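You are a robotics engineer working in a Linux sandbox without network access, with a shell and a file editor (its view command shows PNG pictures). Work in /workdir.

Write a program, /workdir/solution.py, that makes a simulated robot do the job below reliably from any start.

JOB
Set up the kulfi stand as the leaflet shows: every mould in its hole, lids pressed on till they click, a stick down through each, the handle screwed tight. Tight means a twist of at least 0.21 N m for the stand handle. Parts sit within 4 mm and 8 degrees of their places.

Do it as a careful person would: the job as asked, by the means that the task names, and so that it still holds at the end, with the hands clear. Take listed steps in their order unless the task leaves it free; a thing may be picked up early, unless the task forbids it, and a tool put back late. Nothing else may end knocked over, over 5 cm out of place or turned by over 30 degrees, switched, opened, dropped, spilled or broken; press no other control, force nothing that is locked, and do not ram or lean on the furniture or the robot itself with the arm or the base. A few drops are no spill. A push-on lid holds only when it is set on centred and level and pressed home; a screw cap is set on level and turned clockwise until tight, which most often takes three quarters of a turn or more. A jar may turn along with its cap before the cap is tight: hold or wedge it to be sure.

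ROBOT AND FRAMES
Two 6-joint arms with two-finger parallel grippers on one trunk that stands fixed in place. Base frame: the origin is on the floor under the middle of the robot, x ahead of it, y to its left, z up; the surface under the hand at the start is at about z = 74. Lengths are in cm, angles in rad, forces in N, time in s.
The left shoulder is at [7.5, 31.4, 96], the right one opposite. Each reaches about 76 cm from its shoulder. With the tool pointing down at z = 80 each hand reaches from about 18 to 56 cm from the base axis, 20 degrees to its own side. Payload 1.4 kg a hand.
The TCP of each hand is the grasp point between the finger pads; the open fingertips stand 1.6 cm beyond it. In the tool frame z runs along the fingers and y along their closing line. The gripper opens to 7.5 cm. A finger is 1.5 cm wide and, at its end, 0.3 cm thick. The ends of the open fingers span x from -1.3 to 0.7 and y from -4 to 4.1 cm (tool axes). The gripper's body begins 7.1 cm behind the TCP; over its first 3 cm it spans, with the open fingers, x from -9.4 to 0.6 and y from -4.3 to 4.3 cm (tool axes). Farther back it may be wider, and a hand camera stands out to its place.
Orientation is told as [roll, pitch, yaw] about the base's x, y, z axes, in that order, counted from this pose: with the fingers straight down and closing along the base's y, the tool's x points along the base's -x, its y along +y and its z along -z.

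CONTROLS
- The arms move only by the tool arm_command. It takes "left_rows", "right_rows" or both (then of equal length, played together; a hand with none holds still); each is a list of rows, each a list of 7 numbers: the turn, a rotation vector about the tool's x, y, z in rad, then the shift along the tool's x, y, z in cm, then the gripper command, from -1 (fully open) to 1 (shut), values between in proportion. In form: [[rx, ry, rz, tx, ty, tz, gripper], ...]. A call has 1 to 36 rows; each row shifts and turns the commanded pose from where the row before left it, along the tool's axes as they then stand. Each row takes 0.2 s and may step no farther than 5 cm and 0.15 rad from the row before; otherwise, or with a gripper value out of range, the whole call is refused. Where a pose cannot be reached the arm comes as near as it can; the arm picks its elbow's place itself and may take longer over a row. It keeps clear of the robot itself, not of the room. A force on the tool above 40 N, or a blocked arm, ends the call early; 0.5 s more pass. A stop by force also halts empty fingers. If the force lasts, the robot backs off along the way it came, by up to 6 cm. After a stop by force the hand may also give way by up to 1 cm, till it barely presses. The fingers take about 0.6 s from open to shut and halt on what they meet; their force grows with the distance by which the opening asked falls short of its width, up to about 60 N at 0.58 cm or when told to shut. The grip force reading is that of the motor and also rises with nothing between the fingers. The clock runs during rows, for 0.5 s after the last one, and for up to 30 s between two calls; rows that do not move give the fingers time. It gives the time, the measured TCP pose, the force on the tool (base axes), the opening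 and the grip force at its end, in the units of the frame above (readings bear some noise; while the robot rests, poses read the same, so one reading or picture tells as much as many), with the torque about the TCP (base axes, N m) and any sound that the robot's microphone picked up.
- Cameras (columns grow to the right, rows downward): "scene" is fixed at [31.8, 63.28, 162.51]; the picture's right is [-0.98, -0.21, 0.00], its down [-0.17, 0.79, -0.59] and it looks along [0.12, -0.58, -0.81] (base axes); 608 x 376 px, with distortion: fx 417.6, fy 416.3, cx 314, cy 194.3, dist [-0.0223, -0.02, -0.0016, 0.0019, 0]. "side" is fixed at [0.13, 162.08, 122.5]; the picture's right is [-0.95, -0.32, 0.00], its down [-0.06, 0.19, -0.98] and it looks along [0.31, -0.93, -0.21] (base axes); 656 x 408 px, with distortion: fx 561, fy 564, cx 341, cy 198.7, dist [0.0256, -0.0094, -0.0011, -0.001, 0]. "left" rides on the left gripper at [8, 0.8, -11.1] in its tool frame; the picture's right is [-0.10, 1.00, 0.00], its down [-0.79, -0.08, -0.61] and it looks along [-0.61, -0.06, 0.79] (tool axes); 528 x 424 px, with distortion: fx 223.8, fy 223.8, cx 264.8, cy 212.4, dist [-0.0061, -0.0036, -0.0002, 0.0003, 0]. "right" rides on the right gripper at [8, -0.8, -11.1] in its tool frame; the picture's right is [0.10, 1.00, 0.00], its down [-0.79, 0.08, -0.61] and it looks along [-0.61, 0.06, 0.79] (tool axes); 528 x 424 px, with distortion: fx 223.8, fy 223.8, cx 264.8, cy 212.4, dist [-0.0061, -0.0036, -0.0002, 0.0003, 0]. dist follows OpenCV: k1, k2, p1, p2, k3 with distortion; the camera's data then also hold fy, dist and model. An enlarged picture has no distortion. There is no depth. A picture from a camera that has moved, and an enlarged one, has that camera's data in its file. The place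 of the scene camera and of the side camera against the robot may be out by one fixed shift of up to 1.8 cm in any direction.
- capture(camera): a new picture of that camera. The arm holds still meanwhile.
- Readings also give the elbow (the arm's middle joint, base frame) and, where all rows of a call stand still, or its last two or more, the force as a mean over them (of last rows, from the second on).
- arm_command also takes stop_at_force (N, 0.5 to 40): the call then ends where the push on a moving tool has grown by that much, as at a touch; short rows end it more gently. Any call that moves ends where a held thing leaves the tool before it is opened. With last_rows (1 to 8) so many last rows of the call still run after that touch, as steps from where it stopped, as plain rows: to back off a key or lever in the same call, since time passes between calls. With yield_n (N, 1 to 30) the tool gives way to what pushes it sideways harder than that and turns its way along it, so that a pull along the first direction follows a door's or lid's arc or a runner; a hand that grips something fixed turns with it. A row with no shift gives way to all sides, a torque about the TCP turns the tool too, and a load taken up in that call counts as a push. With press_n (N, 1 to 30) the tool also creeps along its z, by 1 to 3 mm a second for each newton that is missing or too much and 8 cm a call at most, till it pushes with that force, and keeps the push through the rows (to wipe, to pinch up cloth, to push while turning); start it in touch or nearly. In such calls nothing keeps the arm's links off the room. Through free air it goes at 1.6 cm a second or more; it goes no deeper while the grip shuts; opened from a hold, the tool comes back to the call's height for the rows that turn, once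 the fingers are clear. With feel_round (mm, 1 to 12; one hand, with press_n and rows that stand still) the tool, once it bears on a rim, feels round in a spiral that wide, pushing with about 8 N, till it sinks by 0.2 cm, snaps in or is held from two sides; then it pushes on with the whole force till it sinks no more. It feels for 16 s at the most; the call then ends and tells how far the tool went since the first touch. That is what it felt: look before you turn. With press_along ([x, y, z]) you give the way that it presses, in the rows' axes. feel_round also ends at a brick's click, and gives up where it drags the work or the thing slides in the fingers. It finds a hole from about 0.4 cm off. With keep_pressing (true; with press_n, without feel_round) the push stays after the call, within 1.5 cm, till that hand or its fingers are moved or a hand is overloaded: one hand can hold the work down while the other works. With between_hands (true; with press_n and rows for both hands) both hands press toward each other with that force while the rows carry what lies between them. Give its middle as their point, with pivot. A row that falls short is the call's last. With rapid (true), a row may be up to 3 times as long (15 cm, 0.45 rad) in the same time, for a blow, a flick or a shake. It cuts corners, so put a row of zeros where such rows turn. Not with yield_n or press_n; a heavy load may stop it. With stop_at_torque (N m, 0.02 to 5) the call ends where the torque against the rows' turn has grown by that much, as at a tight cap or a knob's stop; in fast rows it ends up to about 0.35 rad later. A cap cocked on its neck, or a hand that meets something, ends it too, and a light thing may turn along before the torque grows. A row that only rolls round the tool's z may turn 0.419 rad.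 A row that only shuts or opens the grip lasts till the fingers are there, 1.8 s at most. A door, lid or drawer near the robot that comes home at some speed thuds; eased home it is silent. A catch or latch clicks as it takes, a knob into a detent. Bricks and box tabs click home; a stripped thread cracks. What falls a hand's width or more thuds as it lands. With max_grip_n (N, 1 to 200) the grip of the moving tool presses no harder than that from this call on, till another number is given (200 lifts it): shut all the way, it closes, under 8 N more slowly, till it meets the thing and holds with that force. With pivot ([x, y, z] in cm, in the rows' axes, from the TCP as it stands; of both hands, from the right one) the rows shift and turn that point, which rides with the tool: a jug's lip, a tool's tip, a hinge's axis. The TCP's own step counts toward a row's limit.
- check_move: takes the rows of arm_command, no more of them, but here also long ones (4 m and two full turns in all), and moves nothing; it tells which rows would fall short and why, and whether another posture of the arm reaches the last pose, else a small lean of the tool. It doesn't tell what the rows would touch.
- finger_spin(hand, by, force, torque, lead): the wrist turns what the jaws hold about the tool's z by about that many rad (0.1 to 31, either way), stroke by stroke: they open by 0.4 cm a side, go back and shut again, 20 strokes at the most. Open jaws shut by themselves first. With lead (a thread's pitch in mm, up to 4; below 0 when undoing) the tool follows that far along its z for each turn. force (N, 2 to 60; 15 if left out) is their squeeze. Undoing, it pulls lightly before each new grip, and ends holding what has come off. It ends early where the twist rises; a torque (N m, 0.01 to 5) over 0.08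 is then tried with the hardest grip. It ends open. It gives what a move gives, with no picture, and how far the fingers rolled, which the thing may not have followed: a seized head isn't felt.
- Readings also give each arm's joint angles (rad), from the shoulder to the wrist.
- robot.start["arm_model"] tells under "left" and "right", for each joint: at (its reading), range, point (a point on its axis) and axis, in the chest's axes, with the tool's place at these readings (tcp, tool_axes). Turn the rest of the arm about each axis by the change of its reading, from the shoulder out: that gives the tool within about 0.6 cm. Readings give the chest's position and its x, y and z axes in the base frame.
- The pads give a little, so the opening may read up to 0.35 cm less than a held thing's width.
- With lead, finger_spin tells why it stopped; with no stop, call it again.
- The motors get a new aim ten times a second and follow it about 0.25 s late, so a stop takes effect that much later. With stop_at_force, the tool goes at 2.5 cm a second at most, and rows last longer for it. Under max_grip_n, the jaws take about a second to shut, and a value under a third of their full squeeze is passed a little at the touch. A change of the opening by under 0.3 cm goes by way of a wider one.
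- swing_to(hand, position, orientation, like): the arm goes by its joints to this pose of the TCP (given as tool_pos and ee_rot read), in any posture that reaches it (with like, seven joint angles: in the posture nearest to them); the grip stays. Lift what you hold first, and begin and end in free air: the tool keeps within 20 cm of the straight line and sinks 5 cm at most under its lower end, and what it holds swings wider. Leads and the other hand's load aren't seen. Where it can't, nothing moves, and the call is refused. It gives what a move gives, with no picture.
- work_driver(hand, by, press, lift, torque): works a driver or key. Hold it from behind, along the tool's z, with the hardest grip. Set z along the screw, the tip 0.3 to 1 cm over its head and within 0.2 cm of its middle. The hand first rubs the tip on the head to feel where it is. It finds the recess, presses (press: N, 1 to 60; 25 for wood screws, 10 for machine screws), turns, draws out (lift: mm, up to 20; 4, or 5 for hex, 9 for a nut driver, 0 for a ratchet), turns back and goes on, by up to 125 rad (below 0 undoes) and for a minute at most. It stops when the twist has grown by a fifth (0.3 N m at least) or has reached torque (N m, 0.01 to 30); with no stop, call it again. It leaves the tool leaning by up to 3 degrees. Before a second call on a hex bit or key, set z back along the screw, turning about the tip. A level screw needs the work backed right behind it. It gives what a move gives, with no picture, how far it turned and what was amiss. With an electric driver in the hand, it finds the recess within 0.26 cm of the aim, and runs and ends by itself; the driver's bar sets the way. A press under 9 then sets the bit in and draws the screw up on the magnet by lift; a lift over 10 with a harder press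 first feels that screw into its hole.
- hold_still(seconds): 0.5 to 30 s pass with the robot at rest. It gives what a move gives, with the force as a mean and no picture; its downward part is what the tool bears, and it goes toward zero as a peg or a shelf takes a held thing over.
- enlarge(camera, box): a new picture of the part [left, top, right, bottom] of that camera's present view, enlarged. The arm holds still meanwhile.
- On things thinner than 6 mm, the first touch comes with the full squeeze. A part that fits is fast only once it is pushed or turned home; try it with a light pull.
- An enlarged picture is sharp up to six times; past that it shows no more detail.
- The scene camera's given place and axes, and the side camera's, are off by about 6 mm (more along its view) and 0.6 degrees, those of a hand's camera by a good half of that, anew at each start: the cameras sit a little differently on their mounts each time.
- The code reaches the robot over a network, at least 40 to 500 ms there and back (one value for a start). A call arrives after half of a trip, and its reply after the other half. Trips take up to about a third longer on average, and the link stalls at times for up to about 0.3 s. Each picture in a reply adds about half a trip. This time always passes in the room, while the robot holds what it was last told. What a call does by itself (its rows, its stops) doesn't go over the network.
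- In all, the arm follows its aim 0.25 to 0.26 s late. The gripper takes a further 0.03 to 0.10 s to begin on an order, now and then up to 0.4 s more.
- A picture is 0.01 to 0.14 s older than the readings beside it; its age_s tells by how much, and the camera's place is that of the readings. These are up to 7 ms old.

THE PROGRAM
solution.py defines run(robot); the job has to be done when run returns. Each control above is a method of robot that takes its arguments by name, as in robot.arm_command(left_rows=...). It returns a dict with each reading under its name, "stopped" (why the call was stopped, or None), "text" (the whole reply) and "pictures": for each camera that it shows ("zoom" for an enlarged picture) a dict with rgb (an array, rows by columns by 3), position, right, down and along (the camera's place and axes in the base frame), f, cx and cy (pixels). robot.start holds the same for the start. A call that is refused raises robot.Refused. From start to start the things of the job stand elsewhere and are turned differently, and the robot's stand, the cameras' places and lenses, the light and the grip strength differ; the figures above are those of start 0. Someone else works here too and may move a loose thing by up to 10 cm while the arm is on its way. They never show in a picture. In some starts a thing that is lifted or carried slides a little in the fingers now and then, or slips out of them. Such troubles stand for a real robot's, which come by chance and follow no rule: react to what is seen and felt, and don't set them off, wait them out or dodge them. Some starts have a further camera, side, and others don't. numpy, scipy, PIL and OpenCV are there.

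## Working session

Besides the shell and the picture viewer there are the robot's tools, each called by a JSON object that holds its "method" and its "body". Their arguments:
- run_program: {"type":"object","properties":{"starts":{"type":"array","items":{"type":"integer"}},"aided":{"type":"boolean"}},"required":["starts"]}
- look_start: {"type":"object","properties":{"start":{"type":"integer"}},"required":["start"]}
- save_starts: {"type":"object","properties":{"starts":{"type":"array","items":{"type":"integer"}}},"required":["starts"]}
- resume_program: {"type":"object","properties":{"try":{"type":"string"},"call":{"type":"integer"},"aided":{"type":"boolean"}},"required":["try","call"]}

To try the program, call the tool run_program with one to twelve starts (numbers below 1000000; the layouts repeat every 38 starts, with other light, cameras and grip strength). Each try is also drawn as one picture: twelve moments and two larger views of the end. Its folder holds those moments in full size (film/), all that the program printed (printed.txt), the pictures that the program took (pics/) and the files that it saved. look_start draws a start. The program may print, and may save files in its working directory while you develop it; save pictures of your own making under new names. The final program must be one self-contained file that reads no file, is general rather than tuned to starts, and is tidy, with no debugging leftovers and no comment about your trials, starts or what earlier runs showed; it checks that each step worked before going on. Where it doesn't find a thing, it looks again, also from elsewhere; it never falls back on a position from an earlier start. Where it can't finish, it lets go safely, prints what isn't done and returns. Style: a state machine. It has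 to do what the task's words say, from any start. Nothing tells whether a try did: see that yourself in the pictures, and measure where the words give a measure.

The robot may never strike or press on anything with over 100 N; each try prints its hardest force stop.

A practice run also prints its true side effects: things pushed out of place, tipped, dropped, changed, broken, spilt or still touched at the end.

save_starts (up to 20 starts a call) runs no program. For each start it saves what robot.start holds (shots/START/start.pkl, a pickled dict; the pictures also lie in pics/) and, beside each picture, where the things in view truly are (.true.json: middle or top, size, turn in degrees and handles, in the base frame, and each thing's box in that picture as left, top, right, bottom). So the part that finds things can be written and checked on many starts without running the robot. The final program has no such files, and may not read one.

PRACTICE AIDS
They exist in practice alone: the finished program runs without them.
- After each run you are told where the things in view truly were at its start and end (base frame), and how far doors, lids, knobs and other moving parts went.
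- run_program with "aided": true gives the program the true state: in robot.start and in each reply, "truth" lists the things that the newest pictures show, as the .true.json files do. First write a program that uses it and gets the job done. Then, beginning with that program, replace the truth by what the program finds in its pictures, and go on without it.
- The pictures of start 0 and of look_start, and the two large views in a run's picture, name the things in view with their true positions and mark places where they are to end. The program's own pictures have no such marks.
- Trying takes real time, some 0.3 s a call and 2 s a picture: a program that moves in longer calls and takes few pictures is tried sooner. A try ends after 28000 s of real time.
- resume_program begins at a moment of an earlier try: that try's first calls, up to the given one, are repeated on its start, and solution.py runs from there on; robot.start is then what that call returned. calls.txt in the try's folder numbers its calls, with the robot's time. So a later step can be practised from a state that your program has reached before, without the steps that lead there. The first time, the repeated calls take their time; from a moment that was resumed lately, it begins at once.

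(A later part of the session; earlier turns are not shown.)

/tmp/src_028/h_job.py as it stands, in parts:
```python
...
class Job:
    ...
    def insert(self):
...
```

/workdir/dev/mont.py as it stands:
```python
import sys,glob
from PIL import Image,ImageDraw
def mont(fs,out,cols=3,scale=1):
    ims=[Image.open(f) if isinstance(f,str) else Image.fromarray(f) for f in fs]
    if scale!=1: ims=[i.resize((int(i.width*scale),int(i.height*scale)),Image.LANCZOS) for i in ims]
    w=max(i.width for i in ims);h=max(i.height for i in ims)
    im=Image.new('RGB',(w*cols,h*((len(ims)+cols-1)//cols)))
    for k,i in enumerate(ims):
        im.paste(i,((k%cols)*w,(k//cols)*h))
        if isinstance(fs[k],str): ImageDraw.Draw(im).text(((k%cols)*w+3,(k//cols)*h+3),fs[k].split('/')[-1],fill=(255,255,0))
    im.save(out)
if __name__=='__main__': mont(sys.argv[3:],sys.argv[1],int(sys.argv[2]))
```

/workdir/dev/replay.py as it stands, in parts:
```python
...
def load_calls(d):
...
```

```bash
cd /workdir; for s in 61 62 63 64 65 66 67 68; do echo "=== $s"; grep -E "DEV|TROUBLE|found|choose fallen|berth|Traceback" runs/029_start$s/log.txt | cut -c1-150 | head -42; done
```

```text
=== 61
  39  109.0 DEV DROP plate 5 18
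  39  109.0 TROUBLE aim the plate slipped out of the right hand
  53  132.7 found plate 0.99 [ 52.61 -20.37  76.75] [-0.01 -0.09  1.  ] 
  63  162.1 TROUBLE aim the right hand cannot reach [39.5  5.8 85.6]
 125  262.9 DEV DROP mould 10 20
 125  262.9 TROUBLE aim the mould slipped out of the left hand
 248  760.0 TROUBLE search a mould is nowhere to be seen
 374 1280.6 found mould 0.44 [51.19 24.11 77.64] [-0.22  0.97  0.11] 
 420 1371.5 choose fallen mould [52.11 19.85 77.13] [-0.23  0.97  0.11] left 0 0.5 [340.  70.   0.]
 423 1382.8 TROUBLE pick_fallen the mould is not where it should be
 540 1835.5 TROUBLE search a mould is nowhere to be seen
 607 2094.7 found mould 0.50 [48.22 38.52 77.04] [ 0.73 -0.01  0.68] 
 647 2190.4 TROUBLE insert the mould has caught on something
 652 2198.0 TROUBLE aim the stand is not where it was
 675 2236.9 choose fallen mould [44.97 38.5  73.96] [0.71 0.   0.7 ] left 0 1.0 [ 0. 80.  0.]
 678 2245.8 TROUBLE pick_fallen the mould is not where it should be
 795 2732.3 found mould 0.42 [54.06 24.09 75.84] [ 0.08 -1.    0.06] 
 795 2732.3 choose fallen mould [53.72 28.47 75.58] [ 0.08 -1.    0.06] left 0 0.5 [10. 70.  0.]
 807 2774.6 TROUBLE pick_fallen the fingers did not close on the mould as they should
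 924 3237.6 found mould 0.46 [54.23 23.97 75.58] [ 0.03 -0.99  0.11] 
 924 3237.6 choose fallen mould [54.08 28.34 75.09] [ 0.03 -0.99  0.11] left 0 0.5 [ 0. 80.  0.]
 931 3277.7 TROUBLE pick_fallen the fingers did not close on the mould as they should
1048 3733.6 TROUBLE search a mould is nowhere to be seen
1165 4235.2 TROUBLE search a mould is nowhere to be seen
1282 4736.2 found mould 0.45 [54.18 24.03 75.66] [ 0.06 -0.99  0.08] 
1282 4736.2 choose fallen mould [53.92 28.4  75.29] [ 0.06 -0.99  0.08] left 0 0.5 [ 0. 80.  0.]
1285 4770.4 TROUBLE pick_fallen the mould is not where it should be
1285 4770.4 DEV GIVE UP mould
1571 5183.7 DEV DROP handle 2 20
1571 5183.7 TROUBLE aim the handle slipped out of the right hand
1596 5234.2 found handle 0.77 [ 47.59 -22.48  76.43] [-0.08  1.    0.04] 
1596 5234.2 choose fallen handle [ 47.95 -27.26  76.23] [-0.08  1.    0.04] right 0 1.0 [ 0. 70.  0.]
1607 5262.3 berth [ 49.  -29.   75.2] [0. 0. 1.]
=== 62
  39  108.6 DEV DROP plate 13 17
  39  108.6 TROUBLE aim the plate slipped out of the right hand
  53  131.6 found plate 0.87 [41.81  2.59 75.79] [-0. -0.  1.] 
  63  168.3 TROUBLE aim the stand is not where it was
  75  183.4 TROUBLE aim the plate is not where it should be
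  80  188.0 TROUBLE aim the plate is not where it should be
  85  192.6 TROUBLE aim the plate is not where it should be
  90  197.2 TROUBLE aim the plate is not where it should be
 113  220.2 TROUBLE give_up the plate does not come down
=== 63
  39  114.1 DEV DROP plate 3 19
  39  114.1 TROUBLE aim the plate slipped out of the right hand
  53  140.2 found plate 0.99 [ 55.01 -23.97  76.03] [ 0. -0.  1.] 
 114  262.2 DEV DROP mould 13 18
 114  262.2 TROUBLE aim the mould slipped out of the left hand
 129  294.0 found mould 0.79 [40.23  2.25 83.93] [-0. -0.  1.] 
 158  388.6 TROUBLE aim the mould slipped out of the left hand
 172  414.7 found mould 0.86 [37.59 30.17 77.02] [-0.97 -0.23  0.12] 
 172  414.7 choose fallen mould [41.84 31.18 76.51] [-0.97 -0.23  0.12] left 0 1.0 [  0.  70. 180.]
 179  459.1 berth [37.  29.  75.2] [0. 0. 1.]
 242  576.0 DEV DROP mould 6 13
 242  576.0 TROUBLE aim the mould slipped out of the left hand
 363 1099.7 TROUBLE search a mould is nowhere to be seen
 482 1607.2 TROUBLE search a mould is nowhere to be seen
 604 2123.4 TROUBLE search a mould is nowhere to be seen
 726 2668.2 TROUBLE search a mould is nowhere to be seen
 845 3185.9 TROUBLE search a mould is nowhere to be seen
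 845 3185.9 DEV GIVE UP mould
 854 3244.2 DEV DROP mould 11 16
 854 3244.2 TROUBLE aim the mould slipped out of the left hand
 868 3270.5 found mould 0.72 [37.18  8.43 81.22] [-0.57 -0.81  0.13] 
 868 3270.5 choose fallen mould [39.68 12.   80.67] [-0.57 -0.81  0.13] left 0 0.5 [  0.  70. 180.]
 875 3318.3 berth [40.  23.  75.2] [0. 0. 1.]
 997 3521.6 DEV DROP lid 4 12
 997 3521.6 TROUBLE aim the lid slipped out of the right hand
1011 3547.9 found lid 0.86 [39.52 -9.21 76.26] [-0.01 -0.01  1.  ] 
=== 64
  40  114.7 DEV DROP plate 5 19
  40  114.7 TROUBLE aim the plate slipped out of the right hand
  54  140.3 found plate 0.99 [ 52.44 -19.43  76.75] [-0.03 -0.08  1.  ] 
 153  327.9 DEV DROP mould 6 19
 153  327.9 TROUBLE aim the mould slipped out of the left hand
 167  353.2 found mould 0.76 [45.15 28.5  79.63] [ 0. -0.  1.] 
 268  564.0 DEV DROP lid 11 22
 268  564.0 TROUBLE aim the lid slipped out of the right hand
 282  589.8 found lid 0.83 [51.39  0.21 76.21] [0.2  0.15 0.97] 
 282  589.8 choose fallen lid [51.19  0.06 75.25] [0.2  0.15 0.97] right 0 1.0 [30. 45.  0.]
 285  601.6 TROUBLE pick_fallen the lid is not where it should be
 300  627.1 found lid 0.80 [51.36  0.16 76.26] [0.19 0.18 0.97] 
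 300  627.1 choose fallen lid [51.17 -0.02 75.3 ] [0.19 0.18 0.97] right 0 1.0 [30. 45.  0.]
 303  639.4 TROUBLE pick_fallen the lid is not where it should be
 318  664.9 found lid 0.82 [51.38  0.15 76.27] [0.22 0.13 0.97] 
 318  664.9 choose fallen lid [51.15  0.02 75.3 ] [0.22 0.13 0.97] right 0 1.0 [30. 45.  0.]
 321  677.0 TROUBLE pick_fallen the lid is not where it should be
 336  704.0 found lid 0.81 [51.35  0.13 76.32] [0.23 0.14 0.96] 
 336  704.0 choose fallen lid [51.13 -0.01 75.36] [0.23 0.14 0.96] right 0 1.0 [30. 45.  0.]
 339  715.7 TROUBLE pick_fallen the lid is not where it should be
 354  741.0 found lid 0.80 [51.36  0.17 76.26] [0.19 0.18 0.96] 
 354  741.0 choose fallen lid [51.17 -0.01 75.29] [0.19 0.18 0.96] right 0 1.0 [30. 45.  0.]
 357  753.5 TROUBLE pick_fallen the lid is not where it should be
 357  753.5 DEV GIVE UP lid
 469  927.4 DEV DROP stick 8 13
 469  927.4 TROUBLE aim the stick slipped out of the left hand
 484  959.2 found stick 0.68 [48.52  2.08 74.38] [-0.11 -0.99  0.  ] 
 484  959.2 choose fallen stick [49.26  8.54 74.37] [-0.11 -0.99  0.  ] right 1 1.0 [  0.  55. 180.]
 491 1004.1 berth [ 43.3  -39.61  74.28] [-0.97  0.25  0.  ]
 513 1030.1 TROUBLE set_down the stick does not come down
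 515 1032.1 berth [ 43.31 -39.55  74.28] [-0.97  0.24  0.  ]
 537 1054.6 TROUBLE set_down the stick does not come down
 562 1082.3 TROUBLE give_up the stick does not come down
=== 65
  34   97.6 TROUBLE pick the plate is not where it should be
  48  120.9 found plate 0.99 [ 47.99 -22.06  76.03] [-0. -0.  1.] 
  71  162.4 TROUBLE insert the plate has caught on something
 103  208.4 DEV DROP mould 2 20
 103  208.4 TROUBLE aim the mould slipped out of the left hand
 114  222.5 found mould 0.69 [33.79 30.75 79.62] [0. 0. 1.] 
 144  296.4 DEV DROP mould 2 18
 144  296.4 TROUBLE aim the mould slipped out of the left hand
 155  310.8 found mould 0.67 [34.03 22.5  79.61] [0.01 0.   1.  ] 
 256  490.9 DEV DROP mould 8 22
 256  490.9 TROUBLE aim the mould slipped out of the left hand
 270  514.3 found mould 0.80 [41.43 38.06 79.62] [0.01 0.   1.  ] 
 402  728.1 DEV DROP lid 6 22
 402  728.1 TROUBLE aim the lid slipped out of the right hand
 416  751.5 found lid 0.75 [42.99 -1.64 76.32] [0.24 0.09 0.97] 
 416  751.5 choose fallen lid [42.75 -1.73 75.35] [0.24 0.09 0.97] right 0 1.0 [ 90.  15. 180.]
 423  773.2 berth [ 40.  -11.   75.2] [0. 0. 1.]
 445  795.2 TROUBLE set_down the lid does not come down
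 447  798.8 berth [ 40.  -11.   75.2] [0. 0. 1.]
 469  822.7 TROUBLE set_down the lid does not come down
 494  851.1 TROUBLE give_up the lid does not come down
=== 66
  63  145.5 DEV DROP mould 6 21
  63  145.5 TROUBLE aim the mould slipped out of the left hand
  77  168.9 found mould 0.64 [39.3  28.93 79.62] [ 0. -0.  1.] 
 181  362.4 DEV DROP mould 9 13
 181  362.4 TROUBLE aim the mould slipped out of the left hand
 195  386.5 found mould 0.85 [37.19 12.23 78.89] [0.28 0.14 0.95] 
 195  386.5 choose fallen mould [35.93 11.61 74.72] [0.28 0.14 0.95] left 0 1.0 [330.  30.   0.]
 206  437.8 TROUBLE aim the stand is not where it was
 563  952.0 DEV DROP handle 12 18
 563  952.0 TROUBLE aim the handle slipped out of the right hand
 685 1287.7 found handle 0.45 [25.08 -2.39 74.77] [-0.01 -1.    0.06] 
 685 1287.7 choose fallen handle [25.13  2.4  74.49] [-0.01 -1.    0.06] left 0 1.0 [ 0. 70.  0.]
 688 1302.0 TROUBLE pick_fallen the handle is not where it should be
 809 1610.1 TROUBLE search a handle is nowhere to be seen
 846 1714.9 found handle 0.51 [ 31.55 -23.62  74.82] [-0.09  0.99  0.08] 
 846 1714.9 choose fallen handle [ 31.98 -28.39  74.42] [-0.09  0.99  0.08] right 1 1.0 [340.  90.   0.]
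 849 1729.5 TROUBLE pick_fallen the handle is not where it should be
 963 1999.0 TROUBLE search a handle is nowhere to be seen
1074 2247.4 found handle 0.49 [ 31.03 -24.35  75.65] [-0.1   0.99  0.05] 
1074 2247.4 choose fallen handle [ 31.48 -29.13  75.42] [-0.1   0.99  0.05] right 0 1.0 [350.  45.   0.]
1077 2263.7 TROUBLE pick_fallen the handle is not where it should be
=== 67
  39  107.7 DEV DROP plate 4 19
  39  107.7 TROUBLE aim the plate slipped out of the right hand
  53  131.0 found plate 0.99 [ 50.98 -21.86  76.04] [-0. -0.  1.] 
 291  730.0 found mould 0.84 [34.35 39.11 79.62] [0.01 0.01 1.  ] 
 623 1226.1 DEV DROP handle 6 18
 623 1226.1 TROUBLE aim the handle slipped out of the right hand
 672 1365.2 found handle 0.60 [43.7  -3.18 74.58] [-0.93 -0.36  0.06] 
 672 1365.2 choose fallen handle [48.17 -1.46 74.28] [-0.93 -0.36  0.06] right 1 1.0 [340.  90. 180.]
 684 1389.7 berth [ 33.56 -30.77  76.2 ] [0.09 0.99 0.05]
 694 1405.5 choose fallen handle [ 33.73 -30.84  76.2 ] [0.09 0.99 0.05] right 0 1.0 [ 0. 70.  0.]
 702 1425.6 berth [ 43.  -32.   75.2] [0. 0. 1.]
=== 68
  39  108.0 DEV DROP plate 11 18
  39  108.0 TROUBLE aim the plate slipped out of the right hand
  53  130.7 found plate 0.94 [47.51 -5.58 77.32] [0.03 0.18 0.98] 
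  53  130.7 choose fallen plate [47.48 -5.72 76.53] [0.03 0.18 0.98] right 0 1.0 [ 0. 15.  0.]
 268  473.5 DEV DROP lid 10 14
 268  473.5 TROUBLE aim the lid slipped out of the right hand
 282  496.7 found lid 0.73 [44.65 -3.39 76.25] [0.24 0.26 0.93] 
 282  496.7 choose fallen lid [44.41 -3.65 75.32] [0.24 0.26 0.93] right 0 0.5 [ 50.  30. 180.]
 289  521.0 TROUBLE pick_fallen the fingers did not close on the lid as they should
 304  542.2 found lid 0.73 [38.43 -4.56 76.18] [-0.03  0.07  1.  ] 
 320  564.7 TROUBLE insert the lid has caught on something
 333  576.9 TROUBLE insert the lid has caught on something
 346  588.6 TROUBLE insert the lid has caught on something
 359  600.0 TROUBLE insert the lid has caught on something
 382  621.8 TROUBLE give_up the lid does not come down
```

```bash
cd /workdir; awk '$1>=168 && $1<=300' runs/029_start58/log.txt | grep -v -E "again|guess" | cut -c1-200 | head -120
```

```text
 168  400.2 found mould 0.79 [44.81 40.6  79.62] [0.01 0.   1.  ] 
 168  400.2 == STATE choose
 168  400.2 choose mould [44.79 40.58 75.22] left [14. 20. 26. 32.]
 168  400.2    stance 0.1 -0.71 [-0.26  0.51  1.76  0.58  1.58  0.02] 2.66
 168  400.2 == STATE pick
 170  437.5    look ['left'] mould 0.66 group 0.00 nar:0.88 sti:0.28 sti:0.20 sti:0.13 mou:0.66
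 171  440.6      settle [ 0.   -0.08 -0.37] [0. 0. 0. 0. 0. 0.]
 172  441.8      settle [ 0.   -0.01 -0.09] [ 0.25  5.16  2.31 -5.57 -2.47 -1.53]
 173  444.5    grip mould 4.24 17.9
 174  445.9 == STATE aim
 174  445.9    stance 0.1 -0.7 [0.74 0.64 1.58 0.69 1.72 0.72] 0.98
 177  451.6    look ['left', 'right'] mould 0.66 group 0.84 lid:0.78 lid:0.76 lid:0.76 pla:0.86 wid:0.93 sta:0.79 nar:0.88 mou:0.89 mou:0.60 mou:0.76 sti:0.39 mou:0.66
 177  451.6    aim mould [-0.19  0.29  3.53] tilt 1.0 in hand [0.13 0.01 6.42]
 177  451.6      lower [-0.19  0.29  3.53] [0. 0. 0. 0. 0. 0.]
 178  456.3      lower [-0.01  0.01  1.54] [ 0.4   1.4   4.23 -2.56 -2.49  2.12]
 179  457.6      lower [-0.07  0.13  1.11] [ 3.45 -2.21 11.33 -8.92  3.11  4.9 ]
 181  457.6    look ['left', 'right'] mould 0.66 group 0.84 lid:0.78 lid:0.75 lid:0.73 pla:0.85 wid:0.93 sta:0.83 nar:0.88 mou:0.88 mou:0.54 mou:0.78 mou:0.66
 181  457.6    aim mould [-0.04  0.14  1.13] tilt 0.4 in hand [0.13 0.02 6.43]
 181  457.6      lower [-0.04  0.14  1.13] [  3.38  -4.56  15.42 -15.09   1.85   6.47]
 182  461.8      lower [ 0.02 -0.01  0.64] [  3.34  -3.72  14.23 -14.15   1.95   6.5 ]
 183  463.1      lower [-0.13  0.06  0.31] [ 3.61 -5.21  8.21 -6.35  1.73  2.62]
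 183  463.1 == STATE insert
 184  465.3    in mould 1.2 [ 0.11 -0.12 -0.85] [ 0.6 -1.  -0.5]
 185  468.1    in mould 5.56 [ 0.09 -0.11 -5.17] [0.3 0.1 2.2]
 185  468.1 == STATE release
 187  471.5 == STATE inspect
 189  471.5    look ['left', 'right'] mould 0.72 group 0.73 lid:0.79 lid:0.66 pla:0.71 wid:0.90 sta:0.83 mou:0.89 mou:0.76 mou:0.72
 189  471.5 seated mould [-0.   -0.19  0.03] miss 0.10 tilt 1.1 support 0.72
 189  471.5 == STATE choose
 189  471.5 choose mould [44.81 24.07 75.21] left [14. 20. 26. 32.]
 189  471.5    stance 0.1 -0.71 [0.16 0.48 1.81 0.56 1.58 0.03] 2.55
 189  471.5 == STATE pick
 191  482.5    look ['left'] mould 0.69 group 0.00 nar:0.80 mou:0.69 sti:-0.01 sti:0.14 sti:0.37 mou:0.64
 192  485.6      settle [-0.07 -0.1  -0.16] [0. 0. 0. 0. 0. 0.]
 193  486.7      settle [-0.05 -0.01 -0.13] [-1.38  3.07 -0.27  0.2  -7.3  -1.6 ]
 194  492.8    grip mould 4.88 16.2
 195  494.3 TROUBLE pick the fingers did not close on the mould as they should
 195  494.3 == STATE recover
 198  498.6 == STATE search
 209  522.4 found mould 0.74 [44.83 29.22 79.63] [-0.  0.  1.] 
 209  522.4 == STATE choose
 209  522.4 choose mould [44.83 29.21 75.23] left [14. 20. 26. 32.]
 209  522.4    stance 0.1 -0.71 [0.03 0.46 1.83 0.55 1.58 0.02] 2.77
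 209  522.4 == STATE pick
 211  559.7    look ['left'] mould 0.74 group 0.00 nar:0.63 sti:0.46 sti:0.27 sti:0.09 mou:0.74
 212  562.8      settle [ 0.   -0.07 -0.46] [0. 0. 0. 0. 0. 0.]
 213  563.9      settle [-0.16  0.02 -0.3 ] [-1.41  9.99 -2.37 -1.9  -5.86 -1.95]
 214  565.0      settle [-0.3  -0.06 -0.26] [-1.13 14.76 -1.47 -1.68 -5.11 -3.53]
 215  566.2      settle [-0.41  0.05 -0.25] [ 1.95 16.11  3.48 -2.01  0.24  1.28]
 216  567.3      settle [-0.42  0.04 -0.21] [ 2.16 17.55  7.57  1.64  2.72  3.38]
 217  568.5      settle [-0.39 -0.08 -0.19] [ 2.44 19.41  9.96  7.84  3.81  1.21]
 218  569.6      settle [-0.36  0.03 -0.2 ] [ 3.15 21.71 11.12 14.76  1.77 -0.53]
 219  576.2    grip mould 4.88 17.7
 220  577.7 TROUBLE pick the fingers did not close on the mould as they should
 220  577.7 == STATE recover
 223  582.4 == STATE search
 234  604.8 found mould 0.72 [44.81 29.12 79.64] [0. 0. 1.] 
 234  604.8 == STATE choose
 234  604.8 choose mould [44.8  29.11 75.24] left [14. 20. 26. 32.]
 234  604.8    stance 0.1 -0.71 [0.03 0.46 1.83 0.55 1.58 0.02] 2.75
 234  604.8 == STATE pick
 236  642.1    look ['left'] mould 0.72 group 0.00 nar:0.61 sti:0.45 sti:0.26 sti:0.11 mou:0.72
 237  645.2      settle [-0.17 -0.14 -0.4 ] [0. 0. 0. 0. 0. 0.]
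 238  646.3      settle [-0.5  -0.06 -0.38] [ 1.46  2.85  6.95 -7.29 -1.62  2.46]
 239  647.5      settle [-0.45 -0.   -0.35] [ 1.74  6.31 11.65 -3.2  -3.14  3.86]
 240  648.6      settle [-0.34  0.03 -0.32] [ 1.44  8.91 16.78 -0.61 -4.14  4.71]
 241  649.8      settle [-0.31  0.01 -0.29] [ 1.65 14.09 17.01  4.99 -3.2   3.55]
 242  651.0      settle [-0.17  0.02 -0.28] [ 2.19 20.79 13.85 13.76 -1.79  3.96]
 243  652.1      settle [-0.15  0.03 -0.27] [ 2.51 26.76 12.17 17.23 -0.73  2.89]
 244  658.2    grip mould 4.88 16.8
 245  659.9    [arm_command] stopped=None ["left hand out of reach, approached as far as the arm can: row 1 (row 1: the arm can't take that pose from this posture; short by 0.0 cm and 0.07 rad)"]
 245  659.9 TROUBLE pick the fingers did not close on the mould as they should
 245  659.9 == STATE recover
 248  664.1 == STATE search
 259  688.3 found mould 0.74 [45.   29.08 79.63] [0. 0. 1.] 
 259  688.3 == STATE choose
 259  688.3 choose mould [44.99 29.06 75.23] left [14. 20. 26. 32.]
 259  688.3    stance 0.1 -0.71 [0.03 0.47 1.82 0.55 1.58 0.02] 2.73
 259  688.3 == STATE pick
 261  725.7    look ['left'] mould 0.75 group 0.00 nar:0.71 sti:0.59 sti:0.46 mou:0.75
 262  728.8      settle [ 1.23  0.17 -1.97] [0. 0. 0. 0. 0. 0.]
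 262  728.8 TROUBLE pick the fingers did not get down to the mould
 262  728.8 == STATE recover
 265  733.4 == STATE search
 276  757.2 found mould 0.76 [44.99 29.08 79.63] [0.   0.01 1.  ] 
 276  757.2 == STATE choose
 276  757.2 choose mould [44.98 29.04 75.23] left [14. 20. 26. 32.]
 276  757.2    stance 0.1 -0.71 [0.03 0.47 1.82 0.55 1.58 0.02] 2.74
 276  757.2 == STATE pick
 278  793.4    look ['left'] mould 0.75 group 0.00 nar:0.70 sti:0.59 sti:0.47 mou:0.75
 279  796.3      settle [ 1.1  -0.   -1.93] [0. 0. 0. 0. 0. 0.]
 279  796.3 TROUBLE pick the fingers did not get down to the mould
 279  796.3 == STATE recover
 282  801.0 == STATE search
 293  820.9 found mould 0.74 [44.99 29.08 79.63] [0.   0.01 1.  ] 
 293  820.9 == STATE choose
 293  820.9 choose mould [44.99 29.05 75.23] left [14. 20. 26. 32.]
 293  820.9    stance 0.1 -0.71 [0.03 0.47 1.82 0.55 1.58 0.02] 2.74
 293  820.9 == STATE pick
 295  858.3    look ['left'] mould 0.76 group 0.00 nar:0.70 sti:0.57 sti:0.49 mou:0.76
 296  861.2      settle [ 0.95 -0.09 -1.91] [0. 0. 0. 0. 0. 0.]
 296  861.2 TROUBLE pick the fingers did not get down to the mould
 296  861.2 == STATE give_up
 296  861.2 DEV GIVE UP mould
 296  861.2 == STATE choose
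 296  861.2 TROUBLE choose no hand gets at a mould
 296  861.2 == STATE recover
 299  868.0 == STATE search
```

```bash
cd /workdir; cat dev/replay.py | head -60; cat > /tmp/c58.py <<'E'
import sys; sys.path.insert(0,'/workdir/dev')
from replay import *
from scipy.spatial.transform import Rotation
np.set_printoptions(precision=2,suppress=True,linewidth=200)
C=load_calls('/workdir/runs/'+sys.argv[1]); side=sys.argv[2]; a,b=int(sys.argv[3]),int(sys.argv[4])
TD=np.diag([-1.,1,-1])
def rd(r): return np.array(r[side+'_tool_pos']), Rotation.from_euler('xyz',r[side+'_ee_rot']).as_matrix()@TD
p,R=rd(C[0][2])
for i,(name,k,r) in enumerate(C):
    if name!='arm_command': continue
    rows=k.get(side+'_rows',[])
    for row in rows:
        p=p+R@np.array(row[3:6]); R=R@Rotation.from_rotvec(row[:3]).as_matrix()
    q,Q=rd(r)
    odd=[l for l in r['text'].split('\n') if 'reach' in l or 'stop' in l]
    if a<=i<=b and rows: print(i,len(rows),'g%.2f'%rows[-1][6],'read',q,'cmd-read',p-q,Rotation.from_matrix(R@Q.T).as_rotvec(),np.array(r[side+'_joint angles']),np.array(r[side+'_contact_force']),r[side+'_gripper_width'],r['stopped'],odd)
E
python /tmp/c58.py 029_start58 left 190 282
```

```text
import sys,glob,pickle,time,os
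import numpy as np
from PIL import Image
def load_calls(d):
    f=open(d+'/calls.pkl','rb'); C=[]
    while True:
        try: C.append(pickle.load(f))
        except EOFError: break
    pics=sorted([p for p in glob.glob(d+'/pics/*.png') if not os.path.basename(p).startswith('000_')],key=lambda p:int(os.path.basename(p).split('_')[0])); i=0
    for name,k,r in C[1:]:
        for c,p in r.get('pictures',{}).items():
            p['file']=pics[i] if i<len(pics) else None; i+=1
    return C
def with_rgb(r):
    for p in r.get('pictures',{}).values():
        if 'rgb' not in p: p['rgb']=np.array(Image.open(p['file']).convert('RGB'))
    return r
class Loose:
    """replays by pictures"""
    class Refused(Exception): pass
    def __init__(s,d): s.C=load_calls(d); s.start=s.C[0][2]; s.i=1
    def nxt(s):
        j=s.i
        while j<len(s.C) and s.C[j][0] not in('capture','enlarge'): j+=1
        return j
    def arm_command(s,**k):
        j=s.nxt()-1
        while s.C[j][0] in('capture','enlarge'): j-=1
        return s.C[j][2]
    def capture(s,**k):
        j=s.nxt(); s.i=j+1; return with_rgb(s.C[j][2])
    enlarge=capture
def source(*extra):
    return ''.join(open(f).read() for f in sorted(glob.glob('/workdir/src/[a-z]_*.py')))+''.join('\n'+open('/workdir/dev/'+e).read() for e in extra)
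190 26 g-0.65 read [44.79 23.55 87.7 ] cmd-read [ 0.12 -0.13  0.2 ] [-0.01 -0.01 -0.  ] [0.17 0.42 0.   1.72 0.71 1.59 0.03] [2.5 0.  0. ] 6.24 None []
192 6 g-0.65 read [44.93 23.78 83.76] cmd-read [-0.03 -0.22  0.01] [-0.01  0.   -0.  ] [0.16 0.47 0.   1.81 0.56 1.59 0.03] [ 6.5 -1.4 -0.5] 6.24 None []
193 1 g-0.65 read [44.91 23.7  83.73] cmd-read [-0.06 -0.2  -0.07] [-0.01  0.01  0.  ] [0.16 0.47 0.   1.81 0.56 1.58 0.02] [ 0.  -0.9 -0.1] 6.24 None []
194 2 g1.00 read [44.9  23.92 83.73] cmd-read [-0.05 -0.42 -0.07] [-0.01  0.    0.  ] [0.16 0.47 0.   1.81 0.56 1.58 0.02] [-1.4 -0.2  1.1] 4.88 None []
195 2 g-0.65 read [44.9  23.9  83.73] cmd-read [-0.05 -0.4  -0.07] [-0.01  0.    0.  ] [0.16 0.47 0.   1.81 0.56 1.58 0.02] [-2.3  1.1  0.4] 6.16 None []
196 1 g-0.65 read [44.86 24.   83.74] cmd-read [ 0.07 -0.24  0.16] [-0.   -0.01  0.  ] [0.16 0.47 0.   1.81 0.56 1.58 0.02] [ 0.3 -0.1  1.2] 6.16 None []
197 2 g-0.65 read [44.85 24.   83.73] cmd-read [ 0.08 -0.24  0.17] [-0.   -0.01  0.  ] [0.16 0.47 0.   1.81 0.56 1.58 0.02] [ 0.2 -0.4 -0.3] 6.16 None []
198 4 g-0.65 read [44.66 24.12 87.53] cmd-read [ 0.23 -0.24  0.37] [ 0.   -0.01  0.  ] [0.15 0.41 0.   1.73 0.7  1.58 0.02] [ 4.  -1.  -1.2] 6.16 None []
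199 26 g-1.00 read [34.95 34.19 97.7 ] cmd-read [-0.13 -0.14  0.04] [-0.01 -0.    0.  ] [-0.16 -0.04  0.    1.87  1.07  1.34 -0.89] [ 1.6 -0.3  1. ] 7.48 None []
204 26 g-1.00 read [31.05 26.01 97.86] cmd-read [-0.1  -0.36 -0.04] [ 0.   -0.01  0.  ] [ 0.16 -0.24  0.    2.04  0.98  1.58  0.02] [-0.3  0.6 -0.7] 7.48 None []
207 26 g-1.00 read [32.24 16.83 97.92] cmd-read [ 0.02 -0.26 -0.06] [ 0.   -0.01  0.  ] [ 0.49 -0.04  0.    1.86  1.09  1.82  0.94] [-0.2  0.6  0.2] 7.48 None []
210 26 g-0.65 read [44.84 28.92 88.04] cmd-read [ 0.06 -0.23 -0.13] [-0.01  0.   -0.  ] [0.03 0.39 0.   1.75 0.7  1.59 0.03] [-1.7 -1.2  1. ] 6.16 None []
212 6 g-0.65 read [44.9  28.98 84.01] cmd-read [ 0.03 -0.19 -0.29] [-0.01  0.01 -0.  ] [0.03 0.45 0.   1.83 0.55 1.59 0.03] [0.1 0.2 2.6] 6.16 None []
213 1 g-0.65 read [45.06 28.91 83.85] cmd-read [-0.13 -0.16 -0.43] [-0.    0.01 -0.  ] [0.03 0.46 0.   1.83 0.55 1.58 0.03] [-3.2 -0.2  1.2] 6.16 None []
214 1 g-0.65 read [45.2  29.   83.81] cmd-read [-0.36 -0.24 -0.59] [0.   0.02 0.  ] [0.02 0.46 0.   1.82 0.55 1.57 0.02] [-6.1 -0.8  1.8] 6.16 None []
215 1 g-0.65 read [45.3  28.88 83.8 ] cmd-read [-0.65 -0.16 -0.75] [0.   0.03 0.01] [0.03 0.46 0.   1.83 0.55 1.58 0.02] [0.  0.3 2.7] 6.16 None []
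216 1 g-0.65 read [45.31 28.89 83.77] cmd-read [-0.92 -0.14 -0.88] [0.01 0.04 0.  ] [0.03 0.46 0.   1.83 0.54 1.58 0.03] [-0.1  0.3  3.2] 6.16 None []
217 1 g-0.65 read [45.28 29.   83.75] cmd-read [-1.15 -0.23 -1.  ] [ 0.    0.05 -0.  ] [0.03 0.46 0.   1.83 0.54 1.58 0.03] [ 2.7 -0.1  4.6] 6.16 None []
218 1 g-0.65 read [45.25 28.89 83.76] cmd-read [-1.37 -0.16 -1.13] [0.   0.06 0.  ] [0.03 0.46 0.   1.83 0.54 1.58 0.02] [2.  0.7 4.2] 6.16 None []
219 2 g1.00 read [45.14 28.79 83.71] cmd-read [-1.26 -0.06 -1.08] [ 0.01  0.05 -0.  ] [0.03 0.47 0.   1.82 0.55 1.58 0.03] [-1.   0.4  4. ] 4.88 None []
220 2 g-0.65 read [45.23 28.85 83.75] cmd-read [-1.35 -0.12 -1.12] [ 0.01  0.05 -0.  ] [0.03 0.46 0.   1.82 0.55 1.58 0.03] [1.4 0.2 4.6] 6.16 None []
221 3 g-0.65 read [45.27 29.01 83.89] cmd-read [-0.02 -0.3   0.04] [ 0. -0. -0.] [0.03 0.46 0.   1.82 0.55 1.58 0.03] [-1.7  0.   0.5] 6.16 None []
222 2 g-0.65 read [45.24 28.95 83.87] cmd-read [ 0.01 -0.24  0.06] [ 0. -0. -0.] [0.03 0.46 0.   1.82 0.55 1.58 0.03] [ 0.3 -0.2 -0.7] 6.16 None []
223 4 g-0.65 read [45.23 29.04 87.56] cmd-read [ 0.03 -0.22  0.49] [ 0.   -0.01  0.  ] [0.03 0.41 0.   1.73 0.7  1.58 0.03] [ 0.1 -0.6 -1. ] 6.16 None []
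224 26 g-1.00 read [32.71 36.37 97.71] cmd-read [-0.2  -0.31  0.08] [-0.01 -0.01 -0.  ] [-0.25 -0.12  0.    1.94  1.04  1.38 -0.7 ] [ 0.9 -0.1 -0.8] 7.48 None []
229 18 g-1.00 read [31.03 27.17 97.81] cmd-read [-0.04 -0.27  0.01] [-0.   -0.01  0.  ] [ 0.12 -0.24  0.    2.04  0.99  1.65  0.24] [1.8 0.6 1.2] 7.48 None []
232 26 g-1.00 read [34.5  18.84 97.85] cmd-read [ 0.06 -0.29 -0.03] [ 0.   -0.    0.01] [0.4  0.03 0.   1.79 1.14 1.85 1.12] [ 0.1 -0.2 -0.5] 7.48 None []
235 26 g-0.65 read [44.8  28.86 88.07] cmd-read [ 0.09 -0.25 -0.18] [-0. -0. -0.] [0.03 0.39 0.   1.75 0.71 1.58 0.02] [-1.8  0.1 -0.4] 6.16 None []
237 6 g-0.65 read [45.08 28.97 83.89] cmd-read [-0.15 -0.28 -0.22] [-0.  0.  0.] [0.03 0.46 0.   1.82 0.56 1.58 0.02] [0.4 0.5 1.3] 6.16 None []
238 1 g-0.65 read [45.39 28.88 83.89] cmd-read [-0.57 -0.28 -0.48] [-0.    0.02  0.  ] [0.03 0.46 0.   1.83 0.54 1.58 0.02] [2.1 0.  2.3] 6.16 None []
239 1 g-0.65 read [45.34 28.83 83.85] cmd-read [-0.84 -0.26 -0.69] [-0.    0.03  0.01] [0.03 0.46 0.   1.83 0.54 1.58 0.02] [ 0.  -0.8  2.4] 6.16 None []
240 1 g-0.65 read [45.23 28.8  83.82] cmd-read [-1.01 -0.23 -0.89] [-0.    0.04  0.  ] [0.03 0.46 0.   1.83 0.54 1.58 0.02] [2.  0.6 2.1] 6.16 None []
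241 1 g-0.65 read [45.19 28.82 83.79] cmd-read [-1.19 -0.23 -1.06] [0.   0.05 0.  ] [0.03 0.46 0.   1.84 0.53 1.58 0.02] [ 0.9 -0.3  2.5] 6.16 None []
242 1 g-0.65 read [45.06 28.81 83.78] cmd-read [-1.24 -0.22 -1.23] [0.   0.06 0.  ] [0.03 0.46 0.   1.84 0.54 1.58 0.02] [-0.6 -0.1  4.3] 6.16 None []
243 1 g-0.65 read [45.05 28.8  83.76] cmd-read [-1.34 -0.19 -1.39] [0.01 0.06 0.  ] [0.03 0.46 0.   1.83 0.55 1.58 0.02] [-1.9  0.   5. ] 6.16 None []
244 2 g1.00 read [45.02 28.8  83.73] cmd-read [-1.31 -0.19 -1.36] [ 0.01  0.06 -0.  ] [0.03 0.46 0.   1.83 0.55 1.57 0.02] [ 0.  -0.7  4.7] 4.88 None []
245 2 g-0.65 read [45.19 28.79 83.83] cmd-read [-1.48 -0.18 -1.46] [0.01 0.06 0.  ] [0.03 0.46 0.   1.83 0.55 1.57 0.02] [ 1.1 -0.7 -0.1] 6.2 None ["left hand out of reach, approached as far as the arm can: row 1 (row 1: the arm can't take that pose from this posture; short by 0.0 cm and 0.07 rad)"]
246 1 g-0.65 read [45.19 28.79 83.83] cmd-read [-1.48 -0.18 -1.46] [0.01 0.06 0.  ] [0.03 0.46 0.   1.83 0.55 1.57 0.02] [ 0.5 -0.7  0.8] 6.2 None []
247 2 g-0.65 read [45.19 28.79 83.83] cmd-read [-1.48 -0.18 -1.46] [0.01 0.06 0.  ] [0.03 0.46 0.   1.83 0.55 1.57 0.02] [ 0.2 -0.1  0.1] 6.2 None []
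248 4 g-0.65 read [43.61 28.86 86.1 ] cmd-read [ 0.38 -0.27  0.25] [ 0.01  0.05 -0.  ] [0.03 0.38 0.   1.85 0.62 1.57 0.02] [ 2.  -0.4 -2.1] 6.2 None []
249 26 g-1.00 read [33.48 39.56 96.05] cmd-read [ 0.92 -0.3   0.75] [ 0.    0.05 -0.  ] [-0.35 -0.01  0.    1.9   1.08  1.31 -1.09] [ 0.  -0.7 -0.7] 7.48 None []
254 26 g-1.00 read [29.59 31.38 96.35] cmd-read [ 0.93 -0.37  0.77] [ 0.01  0.06 -0.  ] [-0.07 -0.29  0.    2.14  0.95  1.51 -0.2 ] [ 0.1  0.3 -0.3] 7.48 None []
257 26 g-1.00 read [30.76 22.27 96.28] cmd-read [ 1.03 -0.4   0.7 ] [0.01 0.06 0.  ] [ 0.33 -0.18  0.    2.05  1.    1.79  0.76] [-0.3  1.2 -1.8] 7.48 None []
260 26 g-0.65 read [43.49 28.65 86.35] cmd-read [ 0.38 -0.16 -0.08] [ 0.    0.05 -0.  ] [0.04 0.38 0.   1.84 0.64 1.58 0.03] [-2.2 -0.4  0.2] 6.2 None []
262 6 g-0.65 read [43.88 28.65 85.5 ] cmd-read [-0.24 -0.06 -3.44] [0.02 0.08 0.  ] [0.03 0.38 0.   1.87 0.57 1.56 0.02] [-2.5  1.6 17.9] 6.16 None []
263 3 g-0.65 read [43.18 28.68 85.6 ] cmd-read [-0.67 -0.23 -1.48] [ 0.02  0.09 -0.  ] [0.02 0.34 0.   1.93 0.53 1.55 0.02] [2.1 1.4 7.1] 6.16 None []
264 2 g-0.65 read [43.51 28.7  85.66] cmd-read [-1.   -0.25 -1.54] [ 0.02  0.1  -0.  ] [0.02 0.34 0.   1.94 0.52 1.55 0.02] [1.2 1.  6.3] 6.16 None []
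265 4 g-0.65 read [42.14 28.8  88.01] cmd-read [ 0.3  -0.31  0.27] [0.01 0.05 0.  ] [0.02 0.26 0.   1.93 0.61 1.55 0.02] [ 1.5  0.  -1. ] 6.2 None []
266 26 g-1.00 read [32.55 38.04 96.29] cmd-read [ 0.77 -0.39  0.6 ] [ 0.    0.06 -0.  ] [-0.32 -0.09  0.    1.97  1.04  1.33 -0.92] [ 0.  -0.5 -1.2] 7.48 None []
271 25 g-1.00 read [29.78 29.25 96.44] cmd-read [ 0.77 -0.4   0.67] [0.01 0.06 0.  ] [ 0.03 -0.29  0.    2.13  0.95  1.57  0.02] [-0.9  0.8  0.4] 7.48 None []
274 26 g-1.00 read [32.09 20.41 96.35] cmd-read [ 0.85 -0.38  0.54] [ 0.01  0.06 -0.  ] [ 0.38 -0.09  0.    1.97  1.04  1.83  0.95] [-0.8  0.2 -0.2] 7.48 None []
277 26 g-0.65 read [43.42 28.76 86.33] cmd-read [ 0.44 -0.26 -0.08] [ 0.    0.05 -0.  ] [0.04 0.38 0.   1.84 0.64 1.58 0.03] [-2.1  0.6 -0.5] 6.2 None []
279 6 g-0.65 read [44.   28.83 85.47] cmd-read [-0.38 -0.24 -3.39] [0.03 0.08 0.  ] [0.02 0.39 0.   1.87 0.57 1.56 0.02] [-5.2  0.8 18.9] 6.16 None []
280 3 g-0.65 read [43.35 28.75 85.58] cmd-read [-0.72 -0.12 -1.5 ] [0.02 0.09 0.  ] [0.02 0.34 0.   1.93 0.53 1.55 0.02] [-0.5  1.5  7.4] 6.16 None []
281 2 g-0.65 read [43.53 28.77 85.62] cmd-read [-0.9  -0.14 -1.54] [0.02 0.1  0.  ] [0.02 0.34 0.   1.93 0.52 1.55 0.02] [0.6 0.2 7.2] 6.16 None []
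282 4 g-0.65 read [42.14 28.91 88.11] cmd-read [ 0.32 -0.35  0.13] [0.01 0.06 0.  ] [0.02 0.26 0.   1.93 0.61 1.55 0.01] [-0.2  0.1 -0.4] 6.2 None []
```

```bash
cd /workdir/runs/029_start58; ls ov | head -100 | tr '\n' ' '; cd /workdir; python dev/mont.py /tmp/m.png 2 runs/029_start58/ov/0170.jpg runs/029_start58/ov/0191.jpg runs/029_start58/ov/0211.jpg runs/029_start58/ov/0236.jpg
```

```text
0002.jpg 0004.jpg 0006.jpg 0008.jpg 0011.jpg 0013.jpg 0015.jpg 0017.jpg 0020.jpg 0026.jpg 0030.jpg 0033.jpg 0040.jpg 0044.jpg 0059.jpg 0062.jpg 0078.jpg 0081.jpg 0088.jpg 0093.jpg 0102.jpg 0104.jpg 0118.jpg 0121.jpg 0124.jpg 0126.jpg 0133.jpg 0137.jpg 0146.jpg 0148.jpg 0162.jpg 0165.jpg 0168.jpg 0170.jpg 0177.jpg 0181.jpg 0189.jpg 0191.jpg 0203.jpg 0206.jpg 0209.jpg 0211.jpg 0228.jpg 0231.jpg 0234.jpg 0236.jpg 0253.jpg 0256.jpg 0259.jpg 0261.jpg 0270.jpg 0273.jpg 0276.jpg 0278.jpg 0287.jpg 0290.jpg 0293.jpg 0295.jpg 0304.jpg 0307.jpg 0310.jpg 0312.jpg 0321.jpg 0324.jpg 0327.jpg 0329.jpg 0338.jpg 0341.jpg 0344.jpg 0346.jpg 0355.jpg 0358.jpg 0361.jpg 0363.jpg 0372.jpg 0375.jpg 0378.jpg 0380.jpg 0387.jpg 0390.jpg 0393.jpg 0398.jpg 0401.jpg 0404.jpg 0409.jpg 0412.jpg 0415.jpg 0418.jpg 0427.jpg 0430.jpg 0433.jpg 0435.jpg 0444.jpg 0447.jpg 0450.jpg 0452.jpg 0461.jpg 0464.jpg 0467.jpg 0469.jpg 
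```

View /tmp/m.png

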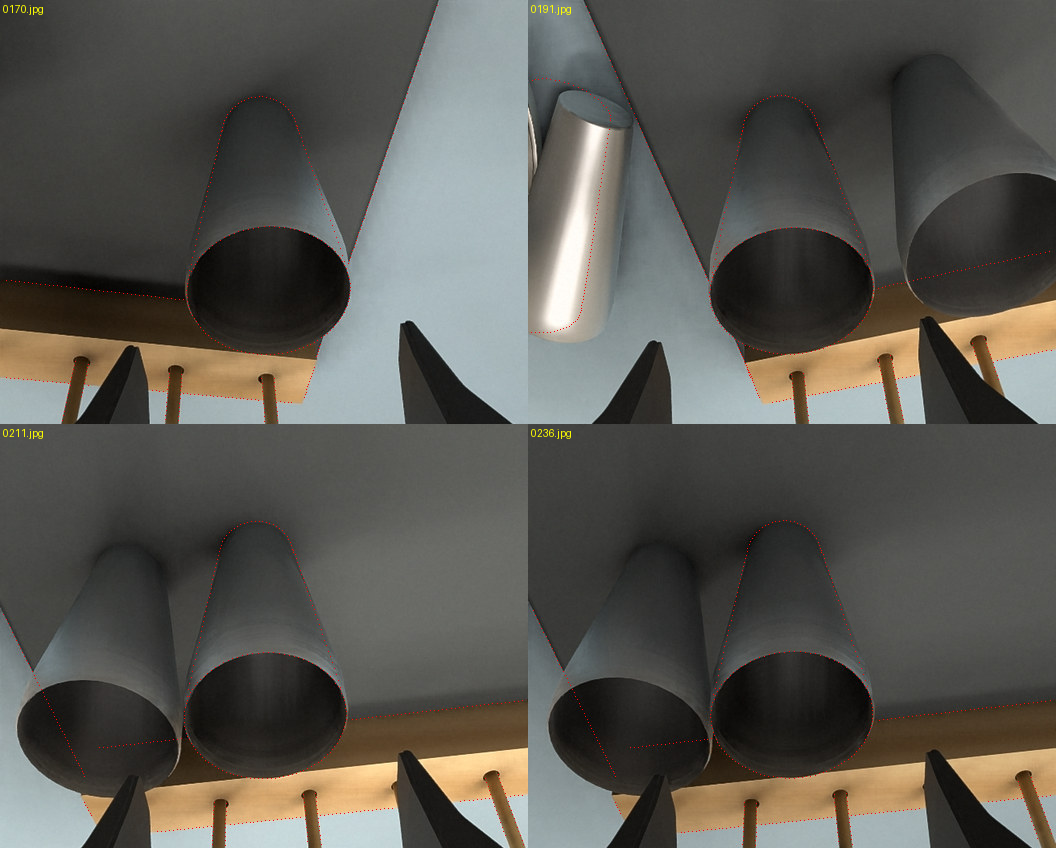

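```bash
cd /workdir; grep -E "choose|DEV|found|seated" runs/029_start58/log.txt | head -24 | cut -c1-150; awk '$1>=154 && $1<=168' runs/029_start58/log.txt | grep -E "again" | cut -c1-200; cat > /tmp/tru.py <<'E'
import sys; sys.path.insert(0,'/workdir/dev')
from replay import *
C=load_calls('/workdir/runs/'+sys.argv[1]); key=sys.argv[2]
for n in map(int,sys.argv[3:]):
    j=n
    while j>0 and 'truth' not in C[j][2]: j-=1
    print(n,j,[(t['name'][:12],t.get('middle'),t.get('turned', t.get('turn'))) for t in C[j][2]['truth'] if key in t['name']])
E
python /tmp/tru.py 029_start58 "kulfi mould" 104 124 148 162 168 191
```

```text
  18   70.4 == STATE choose
  18   70.4 choose stand [45.94  8.05 73.95] left [14. 20. 26. 32.]
  30   94.1 == STATE choose
  30   94.1 choose plate [ 51.26 -27.09  75.23] right [14. 20. 26. 32.]
  78  173.3 seated plate [-0.01 -0.04  0.05] miss 0.05 tilt 0.1 support 0.83
  78  173.3 == STATE choose
  78  173.3 choose mould [36.35 32.32 75.2 ] left [14. 20. 26. 32.]
 102  222.8 seated mould [-0.05 -0.16  0.03] miss 0.12 tilt 0.7 support 0.78
 102  222.8 == STATE choose
 102  222.8 choose mould [36.3  24.12 75.2 ] left [14. 20. 26. 32.]
 110  248.5 DEV DROP mould 12 20
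 124  276.3 found mould 0.65 [45.15 14.82 75.96] [ 0.78 -0.63  0.03] 
 124  276.3 == STATE choose
 124  276.3 choose mould [36.32 40.66 75.2 ] left [14. 20. 26. 32.]
 146  347.4 seated mould [-0.11  0.04  0.02] miss 0.02 tilt 1.1 support 0.78
 146  347.4 == STATE choose
 146  347.4 choose mould [44.89 32.32 75.21] left [14. 20. 26. 32.]
 154  372.2 DEV DROP mould 5 23
 168  400.2 found mould 0.79 [44.81 40.6  79.62] [0.01 0.   1.  ] 
 168  400.2 == STATE choose
 168  400.2 choose mould [44.79 40.58 75.22] left [14. 20. 26. 32.]
 189  471.5 seated mould [-0.   -0.19  0.03] miss 0.10 tilt 1.1 support 0.72
 189  471.5 == STATE choose
 189  471.5 choose mould [44.81 24.07 75.21] left [14. 20. 26. 32.]
 168  400.2    again mould [40.2  13.51 78.71] -> [40.19 13.38 78.69] [-0.05  0.06  1.  ] [-0.02 -0.02 -0.01  0.03]
 168  400.2    again mould [34.61 11.35 78.7 ] -> [34.65 11.33 78.73] [ 0.05 -0.05  1.  ] [-0. -0.  0.  0.]
 168  400.2    again mould [33.68  5.42 78.69] -> [33.84  5.55 78.95] [-0.13  0.02  0.99] [0.   0.   0.   0.12]
 168  400.2    again mould [38.35  1.65 78.69] -> [38.23  1.61 78.51] [-0.04  0.1   0.99] [0.   0.   0.   0.13]
 168  400.2    again mould [38.35  1.65 79.39] -> [38.23  1.7  79.44] [0.   0.09 1.  ] [0.   0.   0.   0.04]
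 168  400.2    again mould [38.35  1.65 80.09] -> [38.33  1.7  80.12] [-0.03  0.04  1.  ] [-0.02  0.    0.    0.  ]
 168  400.2    again mould [38.35  1.65 80.79] -> [38.09  1.81 80.74] [0.03 0.04 1.  ] [-0.09  0.    0.    0.  ]
 168  400.2    again mould [38.35  1.65 81.49] -> [38.38  1.87 81.51] [-0.    0.03  1.  ] [0. 0. 0. 0.]
 168  400.2    again mould [44.99 29.35 79.4 ] -> [44.82 29.27 79.61] [0. 0. 1.] [0.67 0.74 0.76 0.79]
 168  400.2    again mould [44.8  40.67 79.6 ] -> [44.82 40.6  79.62] [0.01 0.   1.  ] [0.63 0.79 0.79 0.81]
 168  400.2    again mould [44.84 29.17 79.6 ] -> [44.82 29.27 79.61] [0. 0. 1.] [0.67 0.74 0.76 0.79]
 168  400.2    again mould [44.69 40.51 79.8 ] -> [44.81 40.6  79.62] [0.01 0.   1.  ] [0.63 0.79 0.79 0.81]
 168  400.2    again mould [44.83 40.56 79.6 ] -> [44.82 40.6  79.62] [0.01 0.   1.  ] [0.63 0.79 0.79 0.81]
 168  400.2    again mould [44.77 29.34 79.  ] -> [44.82 29.27 79.61] [0. 0. 1.] [0.67 0.74 0.76 0.79]
 168  400.2    again mould [45.49 29.24 78.6 ] -> [44.83 29.27 79.6 ] [0. 0. 1.] [0.68 0.74 0.77 0.79]
 168  400.2    again mould [49.96 35.87 77.97] -> [50.03 35.85 78.46] [-0.33  0.92  0.2 ] [0.21 0.31 0.31 0.36]
 168  400.2    again mould [47.18 29.5  79.33] -> [46.82 29.57 79.5 ] [-0.41 -0.08  0.91] [0.16 0.33 0.35 0.44]
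 168  400.2    again mould [53.21 36.04 75.37] -> [53.11 36.36 75.39] [-0.13  0.99  0.05] [-0.06  0.03  0.06  0.23]
 168  400.2    again mould [48.78 31.17 80.  ] -> [48.69 30.96 79.85] [-0.73 -0.34  0.59] [0.27 0.33 0.4  0.46]
 168  400.2    again mould [45.18 42.74 79.93] -> [45.22 42.39 80.08] [-0.1  -0.37  0.92] [0.09 0.2  0.26 0.43]
104 104 [('kulfi mould', None, None), ('kulfi mould', None, None), ('kulfi mould', None, None), ('kulfi mould', None, None), ('kulfi mould', None, None), ('kulfi mould', None, None)]
124 124 [('kulfi mould', None, None), ('kulfi mould', None, None), ('kulfi mould', None, None), ('kulfi mould', None, None), ('kulfi mould', None, None), ('kulfi mould', None, None)]
148 148 [('kulfi mould', None, None), ('kulfi mould', None, None), ('kulfi mould', None, None), ('kulfi mould', None, None), ('kulfi mould', None, None), ('kulfi mould', None, None)]
162 162 [('kulfi mould', None, None), ('kulfi mould', None, None), ('kulfi mould', None, None), ('kulfi mould', None, None), ('kulfi mould', None, None), ('kulfi mould', None, None)]
168 168 [('kulfi mould', None, None), ('kulfi mould', None, None), ('kulfi mould', None, None), ('kulfi mould', None, None), ('kulfi mould', None, None), ('kulfi mould', None, None)]
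191 191 [('kulfi mould', None, None), ('kulfi mould', None, None), ('kulfi mould', None, None), ('kulfi mould', None, None), ('kulfi mould', None, None), ('kulfi mould', None, None)]
```

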